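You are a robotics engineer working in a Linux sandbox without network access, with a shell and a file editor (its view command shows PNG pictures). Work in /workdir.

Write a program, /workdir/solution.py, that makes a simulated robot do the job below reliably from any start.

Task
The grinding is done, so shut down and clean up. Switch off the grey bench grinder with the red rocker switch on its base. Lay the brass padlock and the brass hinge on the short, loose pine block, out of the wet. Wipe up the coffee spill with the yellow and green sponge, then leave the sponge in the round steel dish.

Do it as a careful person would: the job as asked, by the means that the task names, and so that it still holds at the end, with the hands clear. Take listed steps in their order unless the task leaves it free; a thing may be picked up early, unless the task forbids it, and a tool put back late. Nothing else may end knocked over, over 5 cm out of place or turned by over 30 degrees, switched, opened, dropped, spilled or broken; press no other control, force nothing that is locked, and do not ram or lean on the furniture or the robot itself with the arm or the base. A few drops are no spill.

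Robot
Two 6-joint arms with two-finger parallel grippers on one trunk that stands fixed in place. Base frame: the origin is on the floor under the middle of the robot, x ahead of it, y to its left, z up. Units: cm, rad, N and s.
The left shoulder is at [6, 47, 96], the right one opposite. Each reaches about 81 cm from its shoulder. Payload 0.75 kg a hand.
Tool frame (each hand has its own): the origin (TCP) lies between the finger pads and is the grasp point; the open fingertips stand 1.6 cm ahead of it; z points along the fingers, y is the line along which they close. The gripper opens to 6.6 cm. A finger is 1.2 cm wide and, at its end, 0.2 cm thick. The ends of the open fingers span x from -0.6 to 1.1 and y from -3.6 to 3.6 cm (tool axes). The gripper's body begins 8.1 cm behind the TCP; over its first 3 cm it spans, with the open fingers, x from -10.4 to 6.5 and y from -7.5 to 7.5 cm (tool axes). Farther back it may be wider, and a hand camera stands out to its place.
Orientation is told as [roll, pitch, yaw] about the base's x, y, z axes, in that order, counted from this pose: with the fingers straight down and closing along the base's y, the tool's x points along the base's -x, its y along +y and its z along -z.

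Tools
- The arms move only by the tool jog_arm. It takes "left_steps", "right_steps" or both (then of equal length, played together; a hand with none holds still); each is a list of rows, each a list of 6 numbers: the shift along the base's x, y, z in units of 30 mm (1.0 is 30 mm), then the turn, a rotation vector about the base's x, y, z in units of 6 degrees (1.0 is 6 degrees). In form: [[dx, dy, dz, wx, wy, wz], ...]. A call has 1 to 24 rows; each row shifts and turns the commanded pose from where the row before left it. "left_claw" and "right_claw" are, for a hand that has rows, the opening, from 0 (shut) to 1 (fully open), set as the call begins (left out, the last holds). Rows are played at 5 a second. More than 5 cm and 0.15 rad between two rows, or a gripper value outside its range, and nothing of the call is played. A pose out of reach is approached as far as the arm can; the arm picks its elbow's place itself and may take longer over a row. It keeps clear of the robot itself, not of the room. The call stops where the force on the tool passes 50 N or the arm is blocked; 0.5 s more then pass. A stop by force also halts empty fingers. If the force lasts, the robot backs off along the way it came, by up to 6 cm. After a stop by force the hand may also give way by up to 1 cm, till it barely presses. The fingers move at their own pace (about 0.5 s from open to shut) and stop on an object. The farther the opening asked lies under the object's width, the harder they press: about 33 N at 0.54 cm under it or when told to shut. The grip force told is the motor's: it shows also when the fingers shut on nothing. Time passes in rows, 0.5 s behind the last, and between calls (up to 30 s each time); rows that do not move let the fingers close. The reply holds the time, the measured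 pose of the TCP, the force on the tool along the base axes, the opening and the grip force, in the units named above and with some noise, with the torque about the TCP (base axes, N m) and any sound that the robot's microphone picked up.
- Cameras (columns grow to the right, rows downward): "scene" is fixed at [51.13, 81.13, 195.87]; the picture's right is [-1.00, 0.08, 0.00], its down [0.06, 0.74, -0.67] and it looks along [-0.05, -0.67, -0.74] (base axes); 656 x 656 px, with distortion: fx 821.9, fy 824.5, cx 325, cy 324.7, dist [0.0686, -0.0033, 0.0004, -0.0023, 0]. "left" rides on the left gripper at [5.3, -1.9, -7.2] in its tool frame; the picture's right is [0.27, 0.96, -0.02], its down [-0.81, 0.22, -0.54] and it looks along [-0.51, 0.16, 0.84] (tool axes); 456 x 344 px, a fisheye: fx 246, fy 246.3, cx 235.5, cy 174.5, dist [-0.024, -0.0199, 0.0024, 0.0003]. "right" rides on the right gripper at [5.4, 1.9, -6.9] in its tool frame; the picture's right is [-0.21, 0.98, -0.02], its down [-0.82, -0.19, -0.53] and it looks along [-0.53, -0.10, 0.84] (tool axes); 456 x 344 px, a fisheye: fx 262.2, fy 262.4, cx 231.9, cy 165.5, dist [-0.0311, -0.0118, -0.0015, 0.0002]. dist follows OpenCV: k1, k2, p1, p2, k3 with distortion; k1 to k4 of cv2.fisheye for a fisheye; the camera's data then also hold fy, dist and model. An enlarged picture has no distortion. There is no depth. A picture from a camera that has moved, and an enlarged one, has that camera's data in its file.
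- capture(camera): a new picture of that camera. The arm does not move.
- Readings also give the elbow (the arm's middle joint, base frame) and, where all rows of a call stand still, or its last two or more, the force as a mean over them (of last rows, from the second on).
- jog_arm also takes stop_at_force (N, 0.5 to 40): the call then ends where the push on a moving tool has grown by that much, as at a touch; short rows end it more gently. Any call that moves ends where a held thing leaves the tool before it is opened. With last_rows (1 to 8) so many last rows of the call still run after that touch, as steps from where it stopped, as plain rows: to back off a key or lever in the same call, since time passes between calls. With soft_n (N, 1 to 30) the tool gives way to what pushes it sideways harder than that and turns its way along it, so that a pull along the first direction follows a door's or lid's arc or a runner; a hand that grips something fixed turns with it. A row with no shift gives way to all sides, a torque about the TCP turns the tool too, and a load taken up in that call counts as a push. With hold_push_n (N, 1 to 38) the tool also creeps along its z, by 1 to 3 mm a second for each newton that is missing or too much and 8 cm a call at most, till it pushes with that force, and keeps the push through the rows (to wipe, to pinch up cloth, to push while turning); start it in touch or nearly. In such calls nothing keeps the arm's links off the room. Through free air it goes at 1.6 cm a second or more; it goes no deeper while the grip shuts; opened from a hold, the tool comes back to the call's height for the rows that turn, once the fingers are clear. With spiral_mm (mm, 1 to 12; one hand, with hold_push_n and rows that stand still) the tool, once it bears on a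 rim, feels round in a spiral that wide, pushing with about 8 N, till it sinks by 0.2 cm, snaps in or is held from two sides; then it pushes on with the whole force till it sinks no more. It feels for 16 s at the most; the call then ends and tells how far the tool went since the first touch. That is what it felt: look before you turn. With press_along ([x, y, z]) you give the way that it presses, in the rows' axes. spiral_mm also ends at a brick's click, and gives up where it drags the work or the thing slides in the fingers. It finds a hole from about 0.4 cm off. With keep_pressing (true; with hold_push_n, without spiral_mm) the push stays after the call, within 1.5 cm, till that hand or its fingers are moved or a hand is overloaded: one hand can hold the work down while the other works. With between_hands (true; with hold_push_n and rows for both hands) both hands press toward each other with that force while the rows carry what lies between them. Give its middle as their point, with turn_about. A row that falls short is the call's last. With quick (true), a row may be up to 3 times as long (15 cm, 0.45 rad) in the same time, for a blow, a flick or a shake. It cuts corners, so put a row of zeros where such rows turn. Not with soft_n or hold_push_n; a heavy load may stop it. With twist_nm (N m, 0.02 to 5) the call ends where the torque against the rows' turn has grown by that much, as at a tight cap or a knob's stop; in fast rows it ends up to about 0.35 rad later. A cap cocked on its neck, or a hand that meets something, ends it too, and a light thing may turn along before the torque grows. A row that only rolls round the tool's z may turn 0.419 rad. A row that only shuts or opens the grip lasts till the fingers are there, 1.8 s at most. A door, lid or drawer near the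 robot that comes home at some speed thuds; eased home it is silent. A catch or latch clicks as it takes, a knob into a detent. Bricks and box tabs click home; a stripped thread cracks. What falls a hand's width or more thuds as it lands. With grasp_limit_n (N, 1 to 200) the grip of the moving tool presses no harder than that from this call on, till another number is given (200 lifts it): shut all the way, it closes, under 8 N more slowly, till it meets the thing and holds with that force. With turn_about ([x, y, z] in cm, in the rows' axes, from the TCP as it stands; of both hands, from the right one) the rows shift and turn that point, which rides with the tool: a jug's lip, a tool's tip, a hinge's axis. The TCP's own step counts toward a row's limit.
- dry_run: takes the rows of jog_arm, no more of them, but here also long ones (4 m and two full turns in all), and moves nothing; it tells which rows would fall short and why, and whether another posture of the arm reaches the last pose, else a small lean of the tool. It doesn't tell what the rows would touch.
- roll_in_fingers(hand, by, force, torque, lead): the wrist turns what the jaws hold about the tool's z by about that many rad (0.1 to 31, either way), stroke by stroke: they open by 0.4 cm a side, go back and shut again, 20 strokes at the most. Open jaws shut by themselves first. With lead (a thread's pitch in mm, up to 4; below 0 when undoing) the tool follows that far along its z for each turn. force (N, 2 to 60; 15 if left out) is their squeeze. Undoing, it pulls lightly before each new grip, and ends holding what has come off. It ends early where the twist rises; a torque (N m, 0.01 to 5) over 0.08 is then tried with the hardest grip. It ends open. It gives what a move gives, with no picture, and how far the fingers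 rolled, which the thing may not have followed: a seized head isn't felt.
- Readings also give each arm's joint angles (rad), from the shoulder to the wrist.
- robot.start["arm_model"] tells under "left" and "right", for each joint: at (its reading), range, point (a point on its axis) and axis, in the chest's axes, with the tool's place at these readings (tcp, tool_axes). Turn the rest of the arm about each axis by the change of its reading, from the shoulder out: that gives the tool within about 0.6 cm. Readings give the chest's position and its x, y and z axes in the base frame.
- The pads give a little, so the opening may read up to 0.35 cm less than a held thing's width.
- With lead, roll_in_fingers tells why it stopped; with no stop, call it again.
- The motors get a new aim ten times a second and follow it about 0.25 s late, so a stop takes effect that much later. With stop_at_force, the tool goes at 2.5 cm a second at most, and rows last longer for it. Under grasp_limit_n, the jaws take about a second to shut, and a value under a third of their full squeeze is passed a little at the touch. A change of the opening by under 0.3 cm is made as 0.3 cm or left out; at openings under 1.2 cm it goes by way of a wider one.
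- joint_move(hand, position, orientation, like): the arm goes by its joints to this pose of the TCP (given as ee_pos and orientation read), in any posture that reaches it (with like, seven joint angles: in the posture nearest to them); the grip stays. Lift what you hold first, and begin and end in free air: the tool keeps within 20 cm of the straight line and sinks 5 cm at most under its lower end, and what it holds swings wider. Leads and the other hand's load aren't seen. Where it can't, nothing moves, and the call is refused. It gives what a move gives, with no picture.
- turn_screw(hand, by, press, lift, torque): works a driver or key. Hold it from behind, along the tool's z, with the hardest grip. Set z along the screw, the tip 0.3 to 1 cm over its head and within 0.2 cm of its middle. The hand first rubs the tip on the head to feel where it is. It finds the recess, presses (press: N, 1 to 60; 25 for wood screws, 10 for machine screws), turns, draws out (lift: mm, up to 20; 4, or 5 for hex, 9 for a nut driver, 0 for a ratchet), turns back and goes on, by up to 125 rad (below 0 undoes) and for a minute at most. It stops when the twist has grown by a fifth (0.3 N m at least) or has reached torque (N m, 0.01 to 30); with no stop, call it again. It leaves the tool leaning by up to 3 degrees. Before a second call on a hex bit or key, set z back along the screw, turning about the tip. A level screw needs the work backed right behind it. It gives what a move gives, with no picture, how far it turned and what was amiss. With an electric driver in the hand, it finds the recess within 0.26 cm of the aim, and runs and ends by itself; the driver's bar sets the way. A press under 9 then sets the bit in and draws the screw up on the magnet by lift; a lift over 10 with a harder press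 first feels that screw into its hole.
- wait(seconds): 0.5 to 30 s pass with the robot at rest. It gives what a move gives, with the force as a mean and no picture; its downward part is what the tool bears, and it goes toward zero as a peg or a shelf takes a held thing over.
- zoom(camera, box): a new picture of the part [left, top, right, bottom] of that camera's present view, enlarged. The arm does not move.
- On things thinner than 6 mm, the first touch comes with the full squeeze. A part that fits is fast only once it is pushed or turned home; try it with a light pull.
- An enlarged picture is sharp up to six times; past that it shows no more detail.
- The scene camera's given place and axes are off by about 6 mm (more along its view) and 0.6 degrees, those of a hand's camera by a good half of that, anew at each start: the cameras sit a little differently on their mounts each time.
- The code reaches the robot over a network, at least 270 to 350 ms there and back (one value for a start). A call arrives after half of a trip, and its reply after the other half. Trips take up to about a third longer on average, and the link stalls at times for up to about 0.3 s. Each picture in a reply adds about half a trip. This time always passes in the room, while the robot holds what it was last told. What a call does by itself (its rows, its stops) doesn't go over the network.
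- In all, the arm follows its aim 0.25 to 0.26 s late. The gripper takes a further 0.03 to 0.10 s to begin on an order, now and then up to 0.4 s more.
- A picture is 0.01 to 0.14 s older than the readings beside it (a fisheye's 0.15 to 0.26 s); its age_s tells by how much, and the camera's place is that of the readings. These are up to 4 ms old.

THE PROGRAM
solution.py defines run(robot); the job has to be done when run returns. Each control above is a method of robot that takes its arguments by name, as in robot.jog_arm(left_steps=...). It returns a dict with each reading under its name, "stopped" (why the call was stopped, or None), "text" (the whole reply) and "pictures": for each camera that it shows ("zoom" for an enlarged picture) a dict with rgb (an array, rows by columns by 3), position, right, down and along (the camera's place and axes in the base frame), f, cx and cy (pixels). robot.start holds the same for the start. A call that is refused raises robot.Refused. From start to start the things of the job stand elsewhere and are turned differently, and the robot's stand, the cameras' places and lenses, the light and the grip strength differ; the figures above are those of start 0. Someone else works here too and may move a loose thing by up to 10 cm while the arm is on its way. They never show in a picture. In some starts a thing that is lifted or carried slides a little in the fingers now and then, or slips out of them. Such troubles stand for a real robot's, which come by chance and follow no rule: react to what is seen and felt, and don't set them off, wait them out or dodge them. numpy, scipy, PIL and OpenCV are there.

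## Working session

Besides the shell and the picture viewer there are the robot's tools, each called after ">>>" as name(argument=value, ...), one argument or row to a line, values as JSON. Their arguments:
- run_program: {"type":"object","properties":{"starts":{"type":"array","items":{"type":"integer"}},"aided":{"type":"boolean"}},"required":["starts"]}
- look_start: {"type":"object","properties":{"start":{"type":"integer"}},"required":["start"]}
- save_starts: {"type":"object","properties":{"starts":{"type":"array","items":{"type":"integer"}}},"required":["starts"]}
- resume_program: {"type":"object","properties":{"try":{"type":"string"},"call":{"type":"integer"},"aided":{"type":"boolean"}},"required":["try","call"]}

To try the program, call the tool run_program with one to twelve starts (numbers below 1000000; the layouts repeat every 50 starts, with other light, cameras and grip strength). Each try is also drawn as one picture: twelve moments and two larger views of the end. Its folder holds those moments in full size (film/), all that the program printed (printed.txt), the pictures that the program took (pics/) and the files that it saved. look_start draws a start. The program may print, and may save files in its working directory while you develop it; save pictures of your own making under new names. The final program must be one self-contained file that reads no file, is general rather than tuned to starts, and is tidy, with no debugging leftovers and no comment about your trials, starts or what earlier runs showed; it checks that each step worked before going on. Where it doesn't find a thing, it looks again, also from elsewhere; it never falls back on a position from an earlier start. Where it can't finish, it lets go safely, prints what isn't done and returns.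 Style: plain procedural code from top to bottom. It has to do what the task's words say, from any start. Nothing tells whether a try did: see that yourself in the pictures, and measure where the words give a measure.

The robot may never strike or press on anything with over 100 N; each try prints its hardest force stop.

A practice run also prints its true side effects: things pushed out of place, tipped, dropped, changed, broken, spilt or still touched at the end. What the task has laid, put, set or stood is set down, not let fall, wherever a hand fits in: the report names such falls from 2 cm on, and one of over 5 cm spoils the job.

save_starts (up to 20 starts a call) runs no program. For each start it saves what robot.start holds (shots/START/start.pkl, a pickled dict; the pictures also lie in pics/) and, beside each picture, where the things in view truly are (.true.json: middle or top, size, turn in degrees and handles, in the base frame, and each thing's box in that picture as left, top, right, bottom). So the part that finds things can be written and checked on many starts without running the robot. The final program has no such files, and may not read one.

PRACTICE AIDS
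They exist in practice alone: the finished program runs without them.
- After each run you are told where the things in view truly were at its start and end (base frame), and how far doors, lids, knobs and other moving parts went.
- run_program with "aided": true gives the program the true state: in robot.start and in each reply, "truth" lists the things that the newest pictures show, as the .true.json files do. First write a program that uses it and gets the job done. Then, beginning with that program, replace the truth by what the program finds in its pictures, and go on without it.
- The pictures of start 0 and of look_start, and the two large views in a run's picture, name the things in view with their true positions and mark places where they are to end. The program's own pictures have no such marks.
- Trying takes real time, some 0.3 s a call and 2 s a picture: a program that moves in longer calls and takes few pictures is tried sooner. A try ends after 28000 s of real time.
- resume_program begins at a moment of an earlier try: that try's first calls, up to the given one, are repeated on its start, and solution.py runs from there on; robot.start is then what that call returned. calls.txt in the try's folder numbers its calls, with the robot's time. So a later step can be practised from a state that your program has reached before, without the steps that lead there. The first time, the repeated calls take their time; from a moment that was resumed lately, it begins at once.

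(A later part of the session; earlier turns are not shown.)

```bash
cd /workdir && wc -l src/*.py && cat dev/mk.sh && cat src/5_job.py
```

```text
  110 src/1_head.py
  259 src/2_see.py
  146 src/3_hand.py
  216 src/4_arm.py
  759 src/5_job.py
 1490 total
#!/bin/bash
# mk.sh [extra files]: solution.py = sources + dev hooks + extras; "mk.sh final" = sources only
cd /workdir
if [ "$1" = final ]; then cat src/[0-9]_*.py > solution.py; else cat src/[0-9]_*.py dev/hook.py "$@" > solution.py; fi
python3 -m py_compile solution.py && rm -rf __pycache__ && wc -l solution.py
# ---------------------------------------------------------------- picking and placing

OPENING = {'padlock': 0.9, 'hinge': 0.42, 'sponge': 1.0, 'dish': 0.5}
HELD_GAP = {'padlock': (3.0, 4.8), 'hinge': (0.25, 1.0), 'dish': (0.15, 1.2)}
LEAN = {'padlock': 30, 'hinge': 25, 'sponge': 20}  # a leant hand stays back from what stands beyond
# Where the fingertips go along a thing, and the hand's yaw against it.
GRIPS = {'padlock': [(0, 0), (0, 180)], 'hinge': [(0, 0), (0, 180)],
         'sponge': [(-1.2, 0), (1.2, 180)]}


def nearer_hand(place):
    return min(SHOULDER, key=lambda hand: apart(place, SHOULDER[hand]))


def same_place(one, other):
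    return apart(one['place'], other['place']) < 0.8


def raised(pic, height):
    """A picture in which things that lie this high are found as if they lay on the bench."""
    return dict(pic, position=pic['position'] - height * UP)


def without(pic, name, thing):
    """A picture with a known thing blanked out."""
    top = shape(name)[0] * [1.06, 1.06, 1]
    pixels = project(pic, placed(thing, np.r_[top, top * [1, 1, 0]]))
    usable = pic['usable'].copy()
    cv2.fillConvexPoly(usable, cv2.convexHull(np.rint(pixels).astype(np.int32)), 0)
    return dict(pic, usable=usable)


def look_alike(rig, name, fit):
    """Whether a fit already showed on the map while the thing itself was taken from elsewhere."""
    earlier = rig['map without'].get(name)
    return earlier is not None and refine(earlier, name, fit)['score'] > fit['score'] - 0.1


def take_stock(rig):
    """Make a new map and find the things on it, each one where the larger ones leave room."""
    survey(rig)
    chart, known, things = rig['map'], rig['things'], {}
    for name in ('sponge', 'dish', 'plank', 'block', 'hinge', 'padlock'):
        fits = [refine(chart, name, known[name])] if name in known else []
        fits = [fit for fit in fits if fit['score'] > SURE[name] - 0.2]
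        if not fits or not same_place(fits[0], known[name]):
            fits = [fit for fit in search(chart, name) if not look_alike(rig, name, fit)] or fits
        if fits:
            things[name] = fits[0]
            chart = without(chart, name, fits[0])
    rig.update({'things': things, 'charted': dict(things), 'bare map': chart})


def search_bench(rig):
    """Pictures of the whole bench from the hands' cameras."""
    pictures = []
    for hand, ways in (('left', (-60, -40, -20, 10, 40)), ('right', (45, 25, 5))):
        rise(rig, hand)
        for way in ways:
            tip = at(SHOULDER[hand] + 28 * unit(way), 22)
            move(rig, hand, tip, tool_axes(way, 0), claw=1)
            pictures.append(dict(look(rig, hand), middle=tip + 14 * unit(way)))
        park(rig, hand)
    return pictures


def look_over(rig, place):
    """A picture of a place from the nearer hand, which goes away again."""
    hand = nearer_hand(place)
    way = bearing(hand, place)
    rise(rig, hand)
    move(rig, hand, at(place - 6 * unit(way), 13), tool_axes(way, 15), claw=1)
    pic = look(rig, hand)
    park(rig, hand)
    return pic


def locate(rig, name):
    """A thing as the map shows it, or else as the hands' cameras find it, or None."""
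    if name not in rig['things']:
        fits = [fit for pic in search_bench(rig) for fit in search(pic, name, pic['middle'], 22)]
        if fits:
            rig['things'][name] = max(fits, key=lambda fit: fit['score'])
    return rig['things'].get(name)


def spot(pic, name, thing, others=()):
    """The best fit of a thing in a picture, where it was last seen or up to a hand's width off."""
    fits = [refine(pic, name, thing)]
    for other in others:
        pic = without(pic, *other)
    fits += find(pic, name, thing['place'], 11, 2)
    best = max(fits, key=lambda fit: fit['score'] - 0.008 * apart(fit['place'], thing['place']))
    best['yaw'] = thing['yaw'] + wrap(best['yaw'] - thing['yaw'], 360 if name == 'padlock' else 180)
    return best


def strain(rig, hand, tip, yaw, lean):
    """How near a pose takes the arm to the end of its reach, or its wrist to a flip or its stop."""
    axes = tool_axes(yaw, lean)
    return (3 * max(0, stretch(rig, hand, tip, axes) - FULL_STRETCH + 1)
            + 0.5 * max(0, 16 - wrist_bend(rig, hand, tip, axes))
            + 0.2 * max(0, abs(wrap(yaw - bearing(hand, tip))) - 135))


def crowding(rig, hand, tip, axes, gap, aim=None):
    """How deep the fingers or the camera would reach into a tall thing other than the one aimed at."""
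    finger = np.array([TIP, [1.5, 1.4, -1.4], [2.5, 3.0, -3.2]]) + [0, gap / 2, 0]
    parts = np.r_[finger - TIP, finger * [1, -1, 1] - TIP, [rig[hand]['seat']]] @ axes.T + tip
    sizes = np.r_[[0.4] * 6, 1.8]
    depths = [sizes - np.maximum(outside(name, thing, parts), parts[:, 2] - BENCH - HEIGHT[name])
              for name, thing in rig['things'].items() if name != aim and HEIGHT[name] > 3]
    return np.max(depths, initial=-9)


def grip_pose(thing, grip):
    """The fingertips' place and the hand's yaw for this grip on a thing."""
    return thing['place'] + grip[0] * unit(thing['yaw']), thing['yaw'] + grip[1]


def gripped_thing(tip, yaw, grip):
    """Where a thing lies that the fingertips hold with this grip."""
    return {'place': tip - grip[0] * unit(yaw - grip[1]), 'yaw': yaw - grip[1]}


def grip_cost(rig, hand, name, grip, lean):
    """Low for a grip within easy reach that keeps the hand's bulk off the things that stand tall."""
    place, yaw = grip_pose(rig['things'][name], grip)
    poses, forward, low = [(place, yaw)], 15, 0.3
    if name == 'sponge':
        poses = [(place + ahead * unit(yaw), yaw + turn) for ahead in (-4, 2.5) for turn in (-6, 6)]
        forward, low = heading(2 * rig['things']['dish']['place'] + rig['spill'].mean(0) - 3 * place), 1.3
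    depth = max(crowding(rig, hand, at(tip, low), tool_axes(way, lean), 6.6 * OPENING[name], name)
                for tip, way in poses)
    return (max(strain(rig, hand, at(tip, 4), way, lean) for tip, way in poses) + 5 * max(0, depth + 0.3)
            + 0.15 * abs(lean - LEAN[name]) - np.cos(np.radians(yaw - forward)))


def grip_costs(rig, hand, name):
    return {(grip, lean): grip_cost(rig, hand, name, grip, lean)
            for grip in GRIPS[name] for lean in range(-20, 41, 5)}


def best_hand(rig, name, target):
    """The hand that takes a thing most easily and still reaches the place that it goes to."""
    goal = at(rig['things'][target]['place'], 6)
    return min(SHOULDER, key=lambda hand: min(grip_costs(rig, hand, name).values())
               + strain(rig, hand, goal + 2 * unit(bearing(hand, goal)), bearing(hand, goal), 35)
               + 0.05 * apart(goal, SHOULDER[hand]))


def creep(rig, hand, contact, way, axes, early=0.45, late=0.6, give=0.4):
    """Step along a line till something clicks or holds the hand up; tells whether it was held up.

    Friction stalls the joints for a few steps too, so an early stall has to last longer to count.
    """
    lag, clicks = 0.0, rig['clicks']
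    for _ in range(40):
        before = (hand_pose(rig, hand)[0] - contact) @ way
        if before > late or lag > (give if before > -early else 1.7) or rig['clicks'] != clicks:
            break
        if not move(rig, hand, contact + (before + 0.3) * way, axes):
            break
        gain = (hand_pose(rig, hand)[0] - contact) @ way - before
        lag = 0.0 if gain > 0.18 else lag + 0.3 - gain
        if lag > 0.2 and rig['reply'][hand + '_contact_force'][2] > 13:
            break
    return lag > 0


def holds_well(rig, hand, name):
    least, most = HELD_GAP[name]
    return holds(rig, hand) and least < finger_gap(rig, hand) < most


def hover_over(rig, hand, name):
    """Bring the open hand over a thing, following it if it is moved; gives grip and lean, or None."""
    thing, chosen, stayed = rig['things'][name], None, False
    others = [other for other in rig['things'].items() if other[0] != name]
    for _ in range(6):
        costs = grip_costs(rig, hand, name)
        near = stayed and costs[chosen] < min(costs.values()) + 2
        chosen = chosen if near else min(costs, key=costs.get)
        place, yaw = grip_pose(thing, chosen[0])
        axes = tool_axes(yaw, chosen[1])
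        if near:
            settle(rig, hand, at(place - 1.5 * unit(yaw), 5.5), axes, 0.4)
        else:
            move(rig, hand, at(place - 5 * unit(yaw) - 1.5 * unit(bearing(hand, place)), 9), axes, claw=1)
        seen = spot(look(rig, hand), name, thing, others)
        if seen['score'] < SURE[name] - 0.1:
            return None
        stayed = apart(seen['place'], thing['place']) < 1.5 and abs(seen['yaw'] - thing['yaw']) < 12
        thing = rig['things'][name] = seen
        if near and stayed:
            return chosen
    return None


def beside_sponge(sponge, lean, side, depth, clearance, turn, height=1.3):
    """The pose with one finger this far past the sponge's near end and this far off its side."""
    yaw = sponge['yaw']
    edge = sponge['place'] + (depth - 4.7) * unit(yaw) + side * (3.2 + clearance) * unit(yaw + 90)
    yaw = yaw + side * turn
    return at(edge - 0.6 * unit(yaw) - side * 3.3 * unit(yaw + 90), height), tool_axes(yaw, lean)


def square_sponge(rig, hand, sponge, lean):
    """Nudge the sponge's near end with both fingers, which fixes where that end lies; or None."""
    settle(rig, hand, *beside_sponge(sponge, lean, 1, -1.4, 0.1, 0, 4.5), 0.4, step=2)
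    settle(rig, hand, *beside_sponge(sponge, lean, 1, -1.4, 0.1, 0), 0.3, step=1.5)
    seen = spot(look(rig, hand), 'sponge', sponge)
    if seen['score'] < 0.4 or apart(seen['place'], sponge['place']) > 1.6:
        return None
    sponge = dict(sponge, place=sponge['place'] + within(sponge, seen['place'])[1] * unit(sponge['yaw'] + 90))
    set_claw(rig, hand, 0.6)
    settle(rig, hand, *beside_sponge(sponge, lean, 1, 0.9, 0.1, 0), 0.3, step=1)
    sponge['place'] += (within(sponge, hand_pose(rig, hand)[0])[0] + 5.3) * unit(sponge['yaw'])
    move(rig, hand, *beside_sponge(sponge, lean, 1, -0.6, 0.1, 0), step=2)
    set_claw(rig, hand, 1)
    return sponge


def grip_sponge(rig, hand, grip, lean):
    """Slip the fingers on from the sponge's end one by one, for it is nearly as wide as they open."""
    sponge = dict(rig['things']['sponge'], yaw=grip_pose(rig['things']['sponge'], grip)[1])
    side = np.copysign(1, wrap(sponge['yaw'] - bearing(hand, sponge['place'])))
    for first in (1.1, 1.3, 0.9):
        seen = square_sponge(rig, hand, sponge, lean)
        if seen is None:
            return False
        move(rig, hand, *beside_sponge(seen, lean, side, -0.4, 0.55, -16), step=2)
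        settle(rig, hand, *beside_sponge(seen, lean, side, first, 0.55, -16), step=2)
        for stage in ((first, -0.15, -16), (first, -0.5, 4), (2.6, -0.4, 4)):
            move(rig, hand, *beside_sponge(seen, lean, side, *stage), step=1)
        depth = 0.7
        for push in range(4):
            sponge = rig['things']['sponge'] = spot(look(rig, hand), 'sponge', seen)
            before, depth = depth, within(sponge, hand_pose(rig, hand)[0])[0] + 5.3
            if not before + 0.3 < depth < 3.5:
                break
            move(rig, hand, *beside_sponge(sponge, lean, side, min(depth + 2, 4.3), 0.1, 0), step=1)
        if depth > 2.9:
            set_claw(rig, hand, 0.55)
            if finger_force(rig, hand) > 4:
                return True
            set_claw(rig, hand, 1)
        tip, axes = hand_pose(rig, hand)
        move(rig, hand, tip + (max(depth, 0) + 2) * unit(heading(axes[:, 0])), step=1)
        sponge = spot(look(rig, hand), 'sponge', sponge)
    return False


def grip_brass(rig, hand, name, grip, lean):
    """Shut the fingers on the padlock's body or on the hinge's knuckle."""
    thing = rig['things'][name]
    place, yaw = grip_pose(thing, grip)
    axes = tool_axes(yaw, lean)
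    set_claw(rig, hand, OPENING[name])
    settle(rig, hand, at(place, max(HEIGHT[name] + 1, 2)), axes, 0.2, step=1.5)
    seen = refine(look(rig, hand), name, thing)
    if seen['score'] < 0.7 * thing['score']:
        return False
    floor = 0.55 * abs(np.sin(np.radians(lean))) + (HEIGHT[name] if name == 'hinge' else 0)
    creep(rig, hand, at(grip_pose(seen, grip)[0], floor), -UP, axes, late=0.6 if name == 'hinge' else -0.3)
    set_claw(rig, hand, 0)
    if holds_well(rig, hand, name):
        return True
    set_claw(rig, hand, max(OPENING[name], min(1, (finger_gap(rig, hand) + 1.8) / 6.6)))
    return False


def pick(rig, hand, name):
    """Grip a thing on the bench; gives how it lies in the hand and where it was taken, or None."""
    chosen = hover_over(rig, hand, name)
    if chosen is None:
        return None
    if not (grip_sponge(rig, hand, *chosen) if name == 'sponge' else grip_brass(rig, hand, name, *chosen)):
        return None
    thing, (tip, axes) = rig['things'].pop(name), hand_pose(rig, hand)
    rig[hand]['taken'] = name, tip, axes
    rig['map without'][name] = without(rig['bare map'], name, thing)
    return {'grip': (within(thing, tip)[0], 0) if name == 'sponge' else chosen[0], 'lean': chosen[1],
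            'height': tip[2] - BENCH, 'home': (tip, axes)}


def look_past(rig, hand, name, held):
    """A picture of the hand's camera without the thing that the hand holds."""
    pic = look(rig, hand)
    tip, axes = hand_pose(rig, hand)
    return without(pic, name, gripped_thing(tip - held['height'] * UP, heading(-axes[:, 0]), held['grip']))


def pose_on_block(rig, hand, name, held):
    """The place, yaw and lean that lay a brass part on the block's free half, or its far one."""
    block = rig['things']['block']
    way, taken = rig.get('free end', (bearing(hand, block['place']), 0))
    block = facing(block, way)
    options = []
    for yaw in block['yaw'] + np.arange(0, 360, 15):
        edges = within(block, outline(name, gripped_thing(block['place'], yaw, held['grip'])))
        (back, right), (front, left) = edges.min(0), edges.max(0)
        along = max(6.5 - front, taken + 1.8 - back)
        place = placed(block, [min(along, 5.3), -(left + right) / 4, 0])
        bulk = front - back + 3 * max(0, along - 5.3) + max(0, (left - right) / 2 - 3.8)
        for more in (-10, -5, 0, 5, 10, 15, 20):
            lean = held['lean'] + more
            cost = (strain(rig, hand, at(place, HEIGHT['block'] + 2), yaw, lean) + 0.15 * abs(more)
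                    + bulk - np.cos(np.radians(yaw - bearing(hand, place))))
            options.append((cost, place, yaw, lean))
    return min(options, key=lambda option: option[0])[1:]
< truncated lines 324-439 >
...5 * UP, axes, step=1)
    rise(rig, hand)


# ---------------------------------------------------------------- the grinder

def switched_off(rig):
    return rig['clicks'] % 2 == 1


def sight_rocker(rig, hand, hint):
    """The rocker's middle as a hand's camera sees it, looking along the back of the bench."""
    for aside in (0, -12, 12, -24, 24):
        way = bearing(hand, hint + [0, aside, 0])
        distance = min(apart(hint, SHOULDER[hand]) - 17, 60)
        move(rig, hand, at(SHOULDER[hand] + distance * unit(way), TRAVEL), tool_axes(way, 25), claw=1)
        rocker = find_rocker(look(rig, hand), hint + [0, aside, 0], 16)
        if rocker is not None:
            way = bearing(hand, rocker)
            settle(rig, hand, at(rocker - 12 * unit(way), 7.5), tool_axes(way, 40), 0.6)
            closer = find_rocker(look(rig, hand), rocker, 6)
            return rocker if closer is None else closer
    return None


def finger_lean(rig, hand, face):
    """The lean at which the fingers reach the rocker with the hand clear of things, or None."""
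    way = bearing(hand, face)
    for lean in range(44, 65, 2):
        axes = tool_axes(way, lean)
        tips = [at(face + ahead * unit(way), 3.4) for ahead in (-3, -1.5, 0.6)]
        clear = all(crowding(rig, hand, tip, axes, 0) < -0.4 for tip in tips)
        bent = wrist_bend(rig, hand, tips[0], axes) > 0
        if clear and bent and stretch(rig, hand, tips[-1], axes) < FULL_STRETCH:
            return lean
    return None


def press_with_fingers(rig, hand, face, lean):
    """Push the rocker's raised upper half with the shut fingers."""
    way = bearing(hand, face)
    axes, forward = tool_axes(way, lean), unit(way)
    set_claw(rig, hand, 0)
    for back, height in ((4.5, 7), (2.8, 3.6)):
        settle(rig, hand, at(face - back * forward, height), axes, 0.4, step=1.5)
        look(rig, hand)
    for height in (3.35, 3.0, 3.7):
        settle(rig, hand, at(face - 2 * forward, height), axes, 0.2)
        creep(rig, hand, at(face, height), forward, axes, 1.4, 1.8, 0.9)
        move(rig, hand, at(face - 2.8 * forward, height + 0.5), axes, step=1.5)
        if switched_off(rig):
            break
    move(rig, hand, at(face - 4 * forward, 9), axes, step=2)
    move(rig, hand, at(face - 15 * forward, TRAVEL), tool_axes(way, 30))


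def grip_dish(rig, hand, way):
    """Take the dish by its near wall, the hand leant so that it reaches far along this bearing."""
    side = np.sign(rig[hand]['seat'][1])
    axes, inward = tool_axes(way - 45 * side, 35, 21 * side), unit(way + 45 * side)
    for attempt in range(4):
        dish = rig['things']['dish']
        move(rig, hand, at(dish['place'] - 8 * inward, 7 if attempt else 9), axes, claw=OPENING['dish'])
        seen = rig['things']['dish'] = spot(look(rig, hand), 'dish', dish)
        if seen['score'] < (0.35 if apart(seen['place'], dish['place']) < 1.5 else 0.55):
            return False
        if attempt and apart(seen['place'], dish['place']) < 1:
            break
    settle(rig, hand, at(seen['place'] - 7.8 * inward, 5.8), axes, 0.3)
    settle(rig, hand, at(seen['place'] - 6.4 * inward, 2.2), axes, 0.2, step=1)
    set_claw(rig, hand, 0)
    return holds_well(rig, hand, 'dish')


def slide_dish(rig, hand, tip, axes):
    """Slide the held dish over the bench in a straight line; tells whether it is still held."""
    start = at(hand_pose(rig, hand)[0], tip[2] - BENCH)
    for place in np.linspace(start, tip, 2 + int(apart(start, tip) / 3))[1:]:
        if holds(rig, hand):
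            move(rig, hand, place, axes, step=1.2)
    return holds(rig, hand)


def press_with_dish(rig, hand, rocker):
    """Push a rocker that the fingers cannot reach with the dish's rim, and put the dish back."""
    home = None
    for _ in range(4):
        if locate(rig, 'dish') is None:
            return
        if home is not None and switched_off(rig) and apart(rig['things']['dish']['place'], home) < 3:
            return
        if grip_dish(rig, hand, bearing(hand, rocker)):
            tip, axes = hand_pose(rig, hand)
            rig[hand]['taken'] = 'dish', tip, axes
            offset = tip - rig['things']['dish']['place']
            home = rig['things']['dish']['place'] if home is None else home
            contact = at(rocker - DISH_RIM * unit(0), 0) + offset
            if not switched_off(rig) and slide_dish(rig, hand, contact - 2.5 * unit(0), axes):
                look(rig, hand)
                creep(rig, hand, contact, unit(0), axes, 0.6, 1.5, 0.9)
                slide_dish(rig, hand, contact - 3 * unit(0), axes)
            if slide_dish(rig, hand, home + offset, axes):
                settle(rig, hand, home + offset, axes, 0.3)
        let_go(rig, hand, 'dish')
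        take_stock(rig)


def switch_off_grinder(rig):
    hint = find_rocker(rig['map'], MAP_MIDDLE, MAP_HALF)
    hints = [] if hint is None else [hint]
    hints += [at(SHOULDER[hand] + 78 * unit(way), 0) for hand, way in (('right', 15), ('left', -15))]
    for hint in hints:
        hand = nearer_hand(hint)
        rocker = sight_rocker(rig, hand, hint)
        if rocker is not None:
            face = rocker - 1.3 * unit(bearing(hand, rocker))
            lean = finger_lean(rig, hand, face)
            if lean is not None:
                press_with_fingers(rig, hand, face, lean)
            if not switched_off(rig):
                press_with_dish(rig, hand, rocker)
        park(rig, hand)
        if rocker is not None:
            break
    return switched_off(rig)


# ---------------------------------------------------------------- the brass parts

def fit_on_block(rig, pic, name):
    """The best fit of a brass part well within the block's edges; it counts more where it was laid."""
    block = rig['things']['block']
    fits = find(raised(pic, HEIGHT['block']), name, block['place'], 7, 3)
    for fit in fits:
        if outside('block', block, fit['place']) > -1:
            fit['score'] = 0
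        elif name in rig['laid'] and apart(fit['place'], block['place'] + rig['laid'][name]) < 2:
            fit['score'] += 0.3
    return max(fits, key=lambda fit: fit['score'])


def lies_on_block(rig, name):
    """Whether a part lies on the block; a hand takes a closer look where the map leaves a doubt."""
    block, elsewhere = locate(rig, 'block'), rig['things'].get(name)
    if block is None:
        return False
    fit, needed = fit_on_block(rig, rig['map'], name), 0.9
    if (fit['score'] > needed) != (elsewhere is None):
        fit = fit_on_block(rig, look_over(rig, block['place']), name)
        needed = 0.75 if elsewhere is None else max(0.85, elsewhere['score'] - 0.1)
    if fit['score'] > needed:
        block = facing(block, heading(block['place'] - fit['place']))
        rig['free end'] = block['yaw'], within(block, outline(name, fit))[:, 0].max()
    return fit['score'] > needed


def lay_on_block(rig, name):
    for attempt in range(5):
        if lies_on_block(rig, name):
            return True
        if attempt == 2:
            rig['things'].pop(name, None)  # the map may mistake it, so let the hands look for it
        if 'block' in rig['things'] and locate(rig, name) is not None:
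            hand = best_hand(rig, name, 'block')
            held = pick(rig, hand, name)
            if held is not None:
                put(rig, hand, name, held, 'block')
        take_stock(rig)
    return lies_on_block(rig, name)


# ---------------------------------------------------------------- the spill and the sponge

def room_for_sponge(rig, sponge, margins):
    """Whether the sponge, lying so, keeps these distances from the things named."""
    area = placed(sponge, np.mgrid[-4.7:4.7:20j, -3.1:3.1:14j, 0:1].reshape(3, -1).T)
    return all(outside(name, rig['things'][name], area).min() > margins[name] for name in margins)


def strokes(rig, wet, yaw, margins):
    """The sponge's way in sideways strokes over the wet places, and how well it covers them."""
    frame = {'place': wet.mean(0), 'yaw': yaw}
    cells = within(frame, wet)
    low, high = cells.min(0), cells.max(0)
    spread = max(2.5, (high[0] - low[0]) / 2 - 2)
    ends, depth = [], np.zeros(len(wet))
    for lane in (low[0] + high[0]) / 2 + spread * np.array([1, 0, -1]):
        free = [s for s in np.arange(min(low[1] - 1.5, -6), max(high[1] + 1.5, 6), 0.25)
                if room_for_sponge(rig, dict(frame, place=placed(frame, [lane, s, 0])), margins)]
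        if free:
            free = max(np.split(free, np.flatnonzero(np.diff(free) > 0.3) + 1), key=len)
            ends += [placed(frame, [lane, s, 0]) for s in (free.mean(), free[0], free[-1], free.mean())]
            across = 3.1 + np.minimum(cells[:, 1] - free[0], free[-1] - cells[:, 1])
            depth = np.maximum(depth, np.minimum(4.7 - abs(cells[:, 0] - lane), across))
    return ends[1:], ramp(depth, 0, 1.2).mean()


def wipe(rig, hand, held, wet, press):
    """Press the held sponge on the bench and rub it over the wet places, right up to what adjoins."""
    margins = {name: np.clip(outside(name, thing, wet).min() - 1.5, -0.7, 0.4)
               for name, thing in rig['things'].items() if name in ('block', 'dish')}
    way, height = bearing(hand, wet.mean(0)), max(0.8, held['height'] - press)
    plans = []
    for yaw in way + np.arange(-90, 91, 10):
        ends, cover = strokes(rig, wet, yaw, margins)
        if ends:
            effort = max(strain(rig, hand, at(end, height), yaw, held['lean']) for end in ends)
            plans.append((cover - effort / 50 - abs(yaw - way) / 5000, yaw, ends))
    if not plans:
        return
    _, yaw, ends = max(plans, key=lambda plan: plan[0])
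    landings = [ends[0] + step * unit(angle) for step in range(8) for angle in range(0, 360, 30)]
    landing = next((place for place in landings if room_for_sponge(
        rig, {'place': place, 'yaw': yaw}, dict.fromkeys(margins, 1.5))), ends[0])
    tips = [end + held['grip'][0] * unit(yaw) for end in [landing] + ends + [np.mean(ends, 0)]]
    axes = tool_axes(yaw, held['lean'])
    rise(rig, hand, held['height'] + 7.5)
    if holds(rig, hand):
        settle(rig, hand, at(tips[0], held['height'] + 6.5), axes, 0.5, step=2.5)
        look(rig, hand)
    path = [at(tips[0], height + lift) for lift in (3, 1.5, 0.6, 0)]
    for first, last in zip(tips, tips[1:]):
        path += [at(tip, height) for tip in np.linspace(first, last, int(apart(first, last) / 5 + 1.9))[1:]]
    for tip in path:
        if holds(rig, hand):
            move(rig, hand, tip, axes, step=1.3)
    rise(rig, hand, held['height'] + 7.5)


def bench_only(rig, pic):
    """A picture with the block and the dish blanked out, each where a nudge may have left it."""
    blanked = pic
    for name in ('block', 'dish'):
        if name in rig['things']:
            seen = refine(pic, name, rig['things'][name])
            if seen['score'] > SURE[name] - 0.2:
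                rig['things'][name] = seen
            blanked = without(blanked, name, rig['things'][name])
    return blanked


def spill_left(rig, pic, unseen=False):
    """What a picture shows to be left of the spill, on request with the part that it does not show."""
    pic = bench_only(rig, pic)
    wet = still_wet(pic, rig['spill'])
    if unseen:
        pixels = project(pic, rig['spill'][None]).astype(np.float32)
        wet = np.r_[wet, rig['spill'][cv2.remap(pic['usable'], pixels, None, cv2.INTER_NEAREST)[0] == 0]]
    return wet


def map_spill(rig):
    """The places that the spill covers, as seen from afar and from close by, or None."""
    spill = find_spill(rig['bare map'])
    if spill is None:
        found = [find_spill(bench_only(rig, pic), pic['middle'], 22) for pic in search_bench(rig)]
        spill = max((wet for wet in found if wet is not None), key=len, default=None)
    if spill is None:
        return None
    closer = find_spill(bench_only(rig, look_over(rig, spill.mean(0))), spill.mean(0), 12)
    return spill if closer is None else np.unique(np.rint(np.r_[spill, closer] * 4) / 4, axis=0)


def lies_in_dish(rig):
    sponge, dish = rig['things'].get('sponge'), rig['things'].get('dish')
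    return sponge is not None and dish is not None and apart(sponge['place'], dish['place']) < 3.5


def wipe_spill(rig):
    """Wipe till the bench is seen to be dry, then set the sponge in the dish."""
    rig['spill'] = wet = map_spill(rig)
    if wet is None:
        return False
    middle = wet.mean(0)
    aside = middle + 13 * unit(heading(middle - rig['map']['position']))
    for _ in range(5):
        if locate(rig, 'sponge') is not None and locate(rig, 'dish') is not None:
            hand = best_hand(rig, 'sponge', 'dish')
            held = pick(rig, hand, 'sponge')
            for turn in range(4):
                if held is not None and len(wet) > 12 and holds(rig, hand):
                    wipe(rig, hand, held, wet, 0.35 + 0.15 * turn)
                    move(rig, hand, at(aside, held['height'] + 6.5), step=2.5)
                    wet = spill_left(rig, scene_picture(rig), unseen=turn == 0)
            if held is not None and holds(rig, hand):
                put(rig, hand, 'sponge', held, 'dish')
        take_stock(rig)
        if lies_in_dish(rig):
            break
    left = max(len(spill_left(rig, pic)) for pic in (rig['map'], look_over(rig, middle)))
    return left < 0.03 * len(rig['spill'])


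# ---------------------------------------------------------------- the job

def empty_hands(rig):
    """Put back what a hand still holds, and take the hands away."""
    for hand in SHOULDER:
        if holds(rig, hand) and 'taken' in rig[hand]:
            name, tip, axes = rig[hand]['taken']
            set_down(rig, hand, name, tip, axes)
            let_go(rig, hand, name)
        park(rig, hand)


def do_job(rig, done):
    """Take the steps in their order, each only when the one before is seen to have worked."""
    take_stock(rig)
    done['switch off the grinder'] = switch_off_grinder(rig)
    if not done['switch off the grinder']:
        return
    for name in ('padlock', 'hinge'):
        done[f'lay the {name} on the block'] = lay_on_block(rig, name)
        if not done[f'lay the {name} on the block']:
            return
    done['wipe up the spill'] = wipe_spill(rig)
    done['leave the sponge in the dish'] = lies_in_dish(rig)
    for name in ('padlock', 'hinge'):
        done[f'lay the {name} on the block'] = lay_on_block(rig, name)


def run(robot):
    rig = new_rig(robot)
    done = dict.fromkeys(['switch off the grinder', 'lay the padlock on the block',
                          'lay the hinge on the block', 'wipe up the spill',
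                          'leave the sponge in the dish'], False)
    try:
        do_job(rig, done)
    except robot.Refused as refusal:
        print('The robot refused a call:', refusal)
    empty_hands(rig)
    left = [step for step in done if not done[step]]
    print('Not done: ' + ', '.join(left) if left else 'All done.')
```

```bash
cd /workdir && ls runs | tail -12 && ls runs/041_start34 | head -100 && cat runs/041_start34/printed.txt
```

```text
040_start29
040_start31
040_start32
040_start39
041_start100
041_start101
041_start119
041_start34
041_start36
041_start37
041_start38
041_start89
calls.txt
d002.pkl
d002_r.png
d003.pkl
d003_r.png
d004.pkl
d004_r.png
d005.pkl
d005_r.png
d006.pkl
d006_r.png
d007_z.png
d008_z.png
d010.pkl
d010_l.png
d011.pkl
d011_l.png
d012.pkl
d012_l.png
d013_z.png
d014.pkl
d014_l.png
d015.pkl
d015_l.png
d017_z.png
d018_z.png
d020.pkl
d020_l.png
d021.pkl
d021_l.png
d023.pkl
d023_l.png
d024.pkl
d024_l.png
d025.pkl
d025_l.png
d026_z.png
d027.pkl
d027_l.png
d028.pkl
d028_l.png
d030_z.png
d031_z.png
d033.pkl
d033_r.png
d034.pkl
d034_r.png
d035.pkl
d035_r.png
d036.pkl
d036_r.png
d037.pkl
d037_r.png
d038.pkl
d038_r.png
d039.pkl
d039_r.png
d040.pkl
d040_r.png
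d042.pkl
d042_r.png
d044_z.png
d045.pkl
d045_r.png
d046.pkl
d046_r.png
d047_z.png
d049.pkl
d049_r.png
d050.pkl
d050_l.png
d052.pkl
d052_l.png
d054.pkl
d054_l.png
d055.pkl
d055_l.png
d056.pkl
d056_l.png
d057.pkl
d057_l.png
d058.pkl
d058_l.png
d059.pkl
d059_r.png
d060.pkl
d060_r.png
d061.pkl
d061_r.png
d063.pkl
d063_l.png
d065.pkl
d065_l.png
film
film.png
log.txt
map001.pkl
map009.pkl
map016.pkl
map019.pkl
dish1 P0.00 l:pad T1 P1.39 H0.63 l:hin FAIL H0.62 l:hin T1 H1.30 |2.1/2 2.6/3 4.2/0 r:spo LEFT(wipe 3.8 8N) wet0 T1 g0.00 wet0 wet0 P0.60 l:pad FAIL P0.60 l:pad FAIL P0.59 SEARCH P0.59 l:pad FAIL P0.59 l:pad FAIL P0.60 H1.25 Not done: lay the padlock on the block
```

```bash
cd /workdir && sed -n 320,442p src/5_job.py
```

```text
def pattern(pic, name, place, half):
    """The fine detail in a top view round a place, without the dark arms."""
    rgb, shown, _ = top_view(pic, place, half, HEIGHT[name], 4)
    light = tints(rgb, pic['wood'])[0]
    return np.clip(blur(light, 0.7) - blur(light, 2), -0.04, 0.04) * ~grow(~shown | (light < -1.2), 2)


def followed(rig, scene, name):
    """A thing of the map at the place where a later scene picture shows its pattern, or None."""
    thing = rig['charted'].get(name)
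    if thing is None:
        return None
    own = ~top_view(without(rig['map'], name, thing), thing['place'], 14, HEIGHT[name], 4)[1]
    model = pattern(rig['map'], name, thing['place'], 14) * own
    scores = cv2.matchTemplate(pattern(scene, name, thing['place'], 25), model, cv2.TM_CCORR)
    _, best, _, peak = cv2.minMaxLoc(scores)
    cv2.circle(scores, peak, 3, -1, -1)
    if best < max(0.2 * (model ** 2).sum(), 1.4 * scores.max()):
        return None
    return dict(thing, place=thing['place'] + np.r_[np.array(peak) / 4 - 11, 0])


def target_stayed(rig, hand, name, held, target):
    """Whether the block or the dish under the hand still lies where it did; notes it if it moved."""
    known = rig['things'][target]
    close, scene = look_past(rig, hand, name, held), scene_picture(rig)
    seen = followed(rig, scene, target)
    if seen is None:
        fits = [spot(pic, target, known) for pic in (close, scene)]
        seen = max(fits, key=lambda fit: fit['score'])
        if seen['score'] < SURE[target]:
            return any(fit['score'] > 0.4 and same_place(fit, known) for fit in fits)
    if not same_place(seen, known):
        rig['things'][target] = seen
        rig['bare map'] = without(rig['bare map'], target, seen)
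    return same_place(seen, known)


def put(rig, hand, name, held, target):
    """Carry a held thing to the block or the dish and set it down, or back if that is not found."""
    plan, floor = (pose_on_block, HEIGHT['block']) if target == 'block' else (pose_in_dish, 0.3)
    height = held['height'] + HEIGHT[target] + 2.2
    for _ in range(4):
        known = rig['things'][target]
        place, yaw, lean = plan(rig, hand, name, held)
        rise(rig, hand, height + 1.5)
        if holds(rig, hand) and target == 'block':
            # Over the block the camera sees little of the bench, so the turned hand is located before.
            before = place + 11 * unit(heading(held['home'][0] - place))
            move(rig, hand, at(before, height + 1), tool_axes(yaw, lean), step=2.5)
            look(rig, hand)
        if holds(rig, hand):
            settle(rig, hand, at(place, height), tool_axes(yaw, lean), 0.5, step=2.5)
        if not holds(rig, hand):
            return
        stayed = target_stayed(rig, hand, name, held, target)
        if rig['things'][target] is not known:
            continue
        # A place that the arm hides is trusted once a clear view has shown the thing there again.
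        if stayed or any(same_place(known, hidden) for hidden in rig['hidden'][name]):
            rig['laid'][name] = place - known['place']
            borne = set_down(rig, hand, name, at(place, held['height'] + floor), tool_axes(yaw, lean))
            if borne or not holds(rig, hand):
                return let_go(rig, hand, name)
            del rig['laid'][name]
        rig['hidden'][name].append(known)
        rise(rig, hand, height + 1)
        move(rig, hand, at(held['home'][0], height), held['home'][1], step=2.5)
        rig['things'][target] = spot(scene_picture(rig), target, known)
        if rig['things'][target]['score'] < SURE[target]:
            break
    set_down(rig, hand, name, *held['home'])
    let_go(rig, hand, name)


def set_down(rig, hand, name, tip, axes):
    """Lower a held thing to where it should rest; tells whether something bears it there."""
    settle(rig, hand, at(tip, hand_pose(rig, hand)[0][2] - BENCH), axes, 0.3, step=2.5)
    move(rig, hand, tip + 1.8 * UP, axes, step=1.2)
    soft = name == 'sponge'
    return creep(rig, hand, tip, -UP, axes, late=0.1 if soft else 1.2) or soft


def sponge_clings(rig, hand):
    """Whether the sponge follows the fingers as they close a little and open again."""
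    pictures = []
    for claw in (0.55, 1):
        set_claw(rig, hand, claw)
        pictures.append(look(rig, hand))
    return green_change(*pictures) > 0.06


def let_go(rig, hand, name):
    """Open the fingers just clear of a thing that rests, and lift them off it."""
    tip, axes = hand_pose(rig, hand)
    if name == 'sponge':
        set_claw(rig, hand, 1)
        for attempt in range(8):
            if attempt in (2, 4, 6):
                move(rig, hand, at(tip, 3), axes, step=1)
            move(rig, hand, at(tip, 5.2), axes, step=4.2)
            if not sponge_clings(rig, hand):
                break
    else:
        set_claw(rig, hand, min(1, (finger_gap(rig, hand) + 1.8) / 6.6))
        move(rig, hand, tip + 3.5 * UP, axes, step=1)
    rise(rig, hand)


# ---------------------------------------------------------------- the grinder

def switched_off(rig):
    return rig['clicks'] % 2 == 1


def sight_rocker(rig, hand, hint):
    """The rocker's middle as a hand's camera sees it, looking along the back of the bench."""
    for aside in (0, -12, 12, -24, 24):
        way = bearing(hand, hint + [0, aside, 0])
        distance = min(apart(hint, SHOULDER[hand]) - 17, 60)
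        move(rig, hand, at(SHOULDER[hand] + distance * unit(way), TRAVEL), tool_axes(way, 25), claw=1)
```

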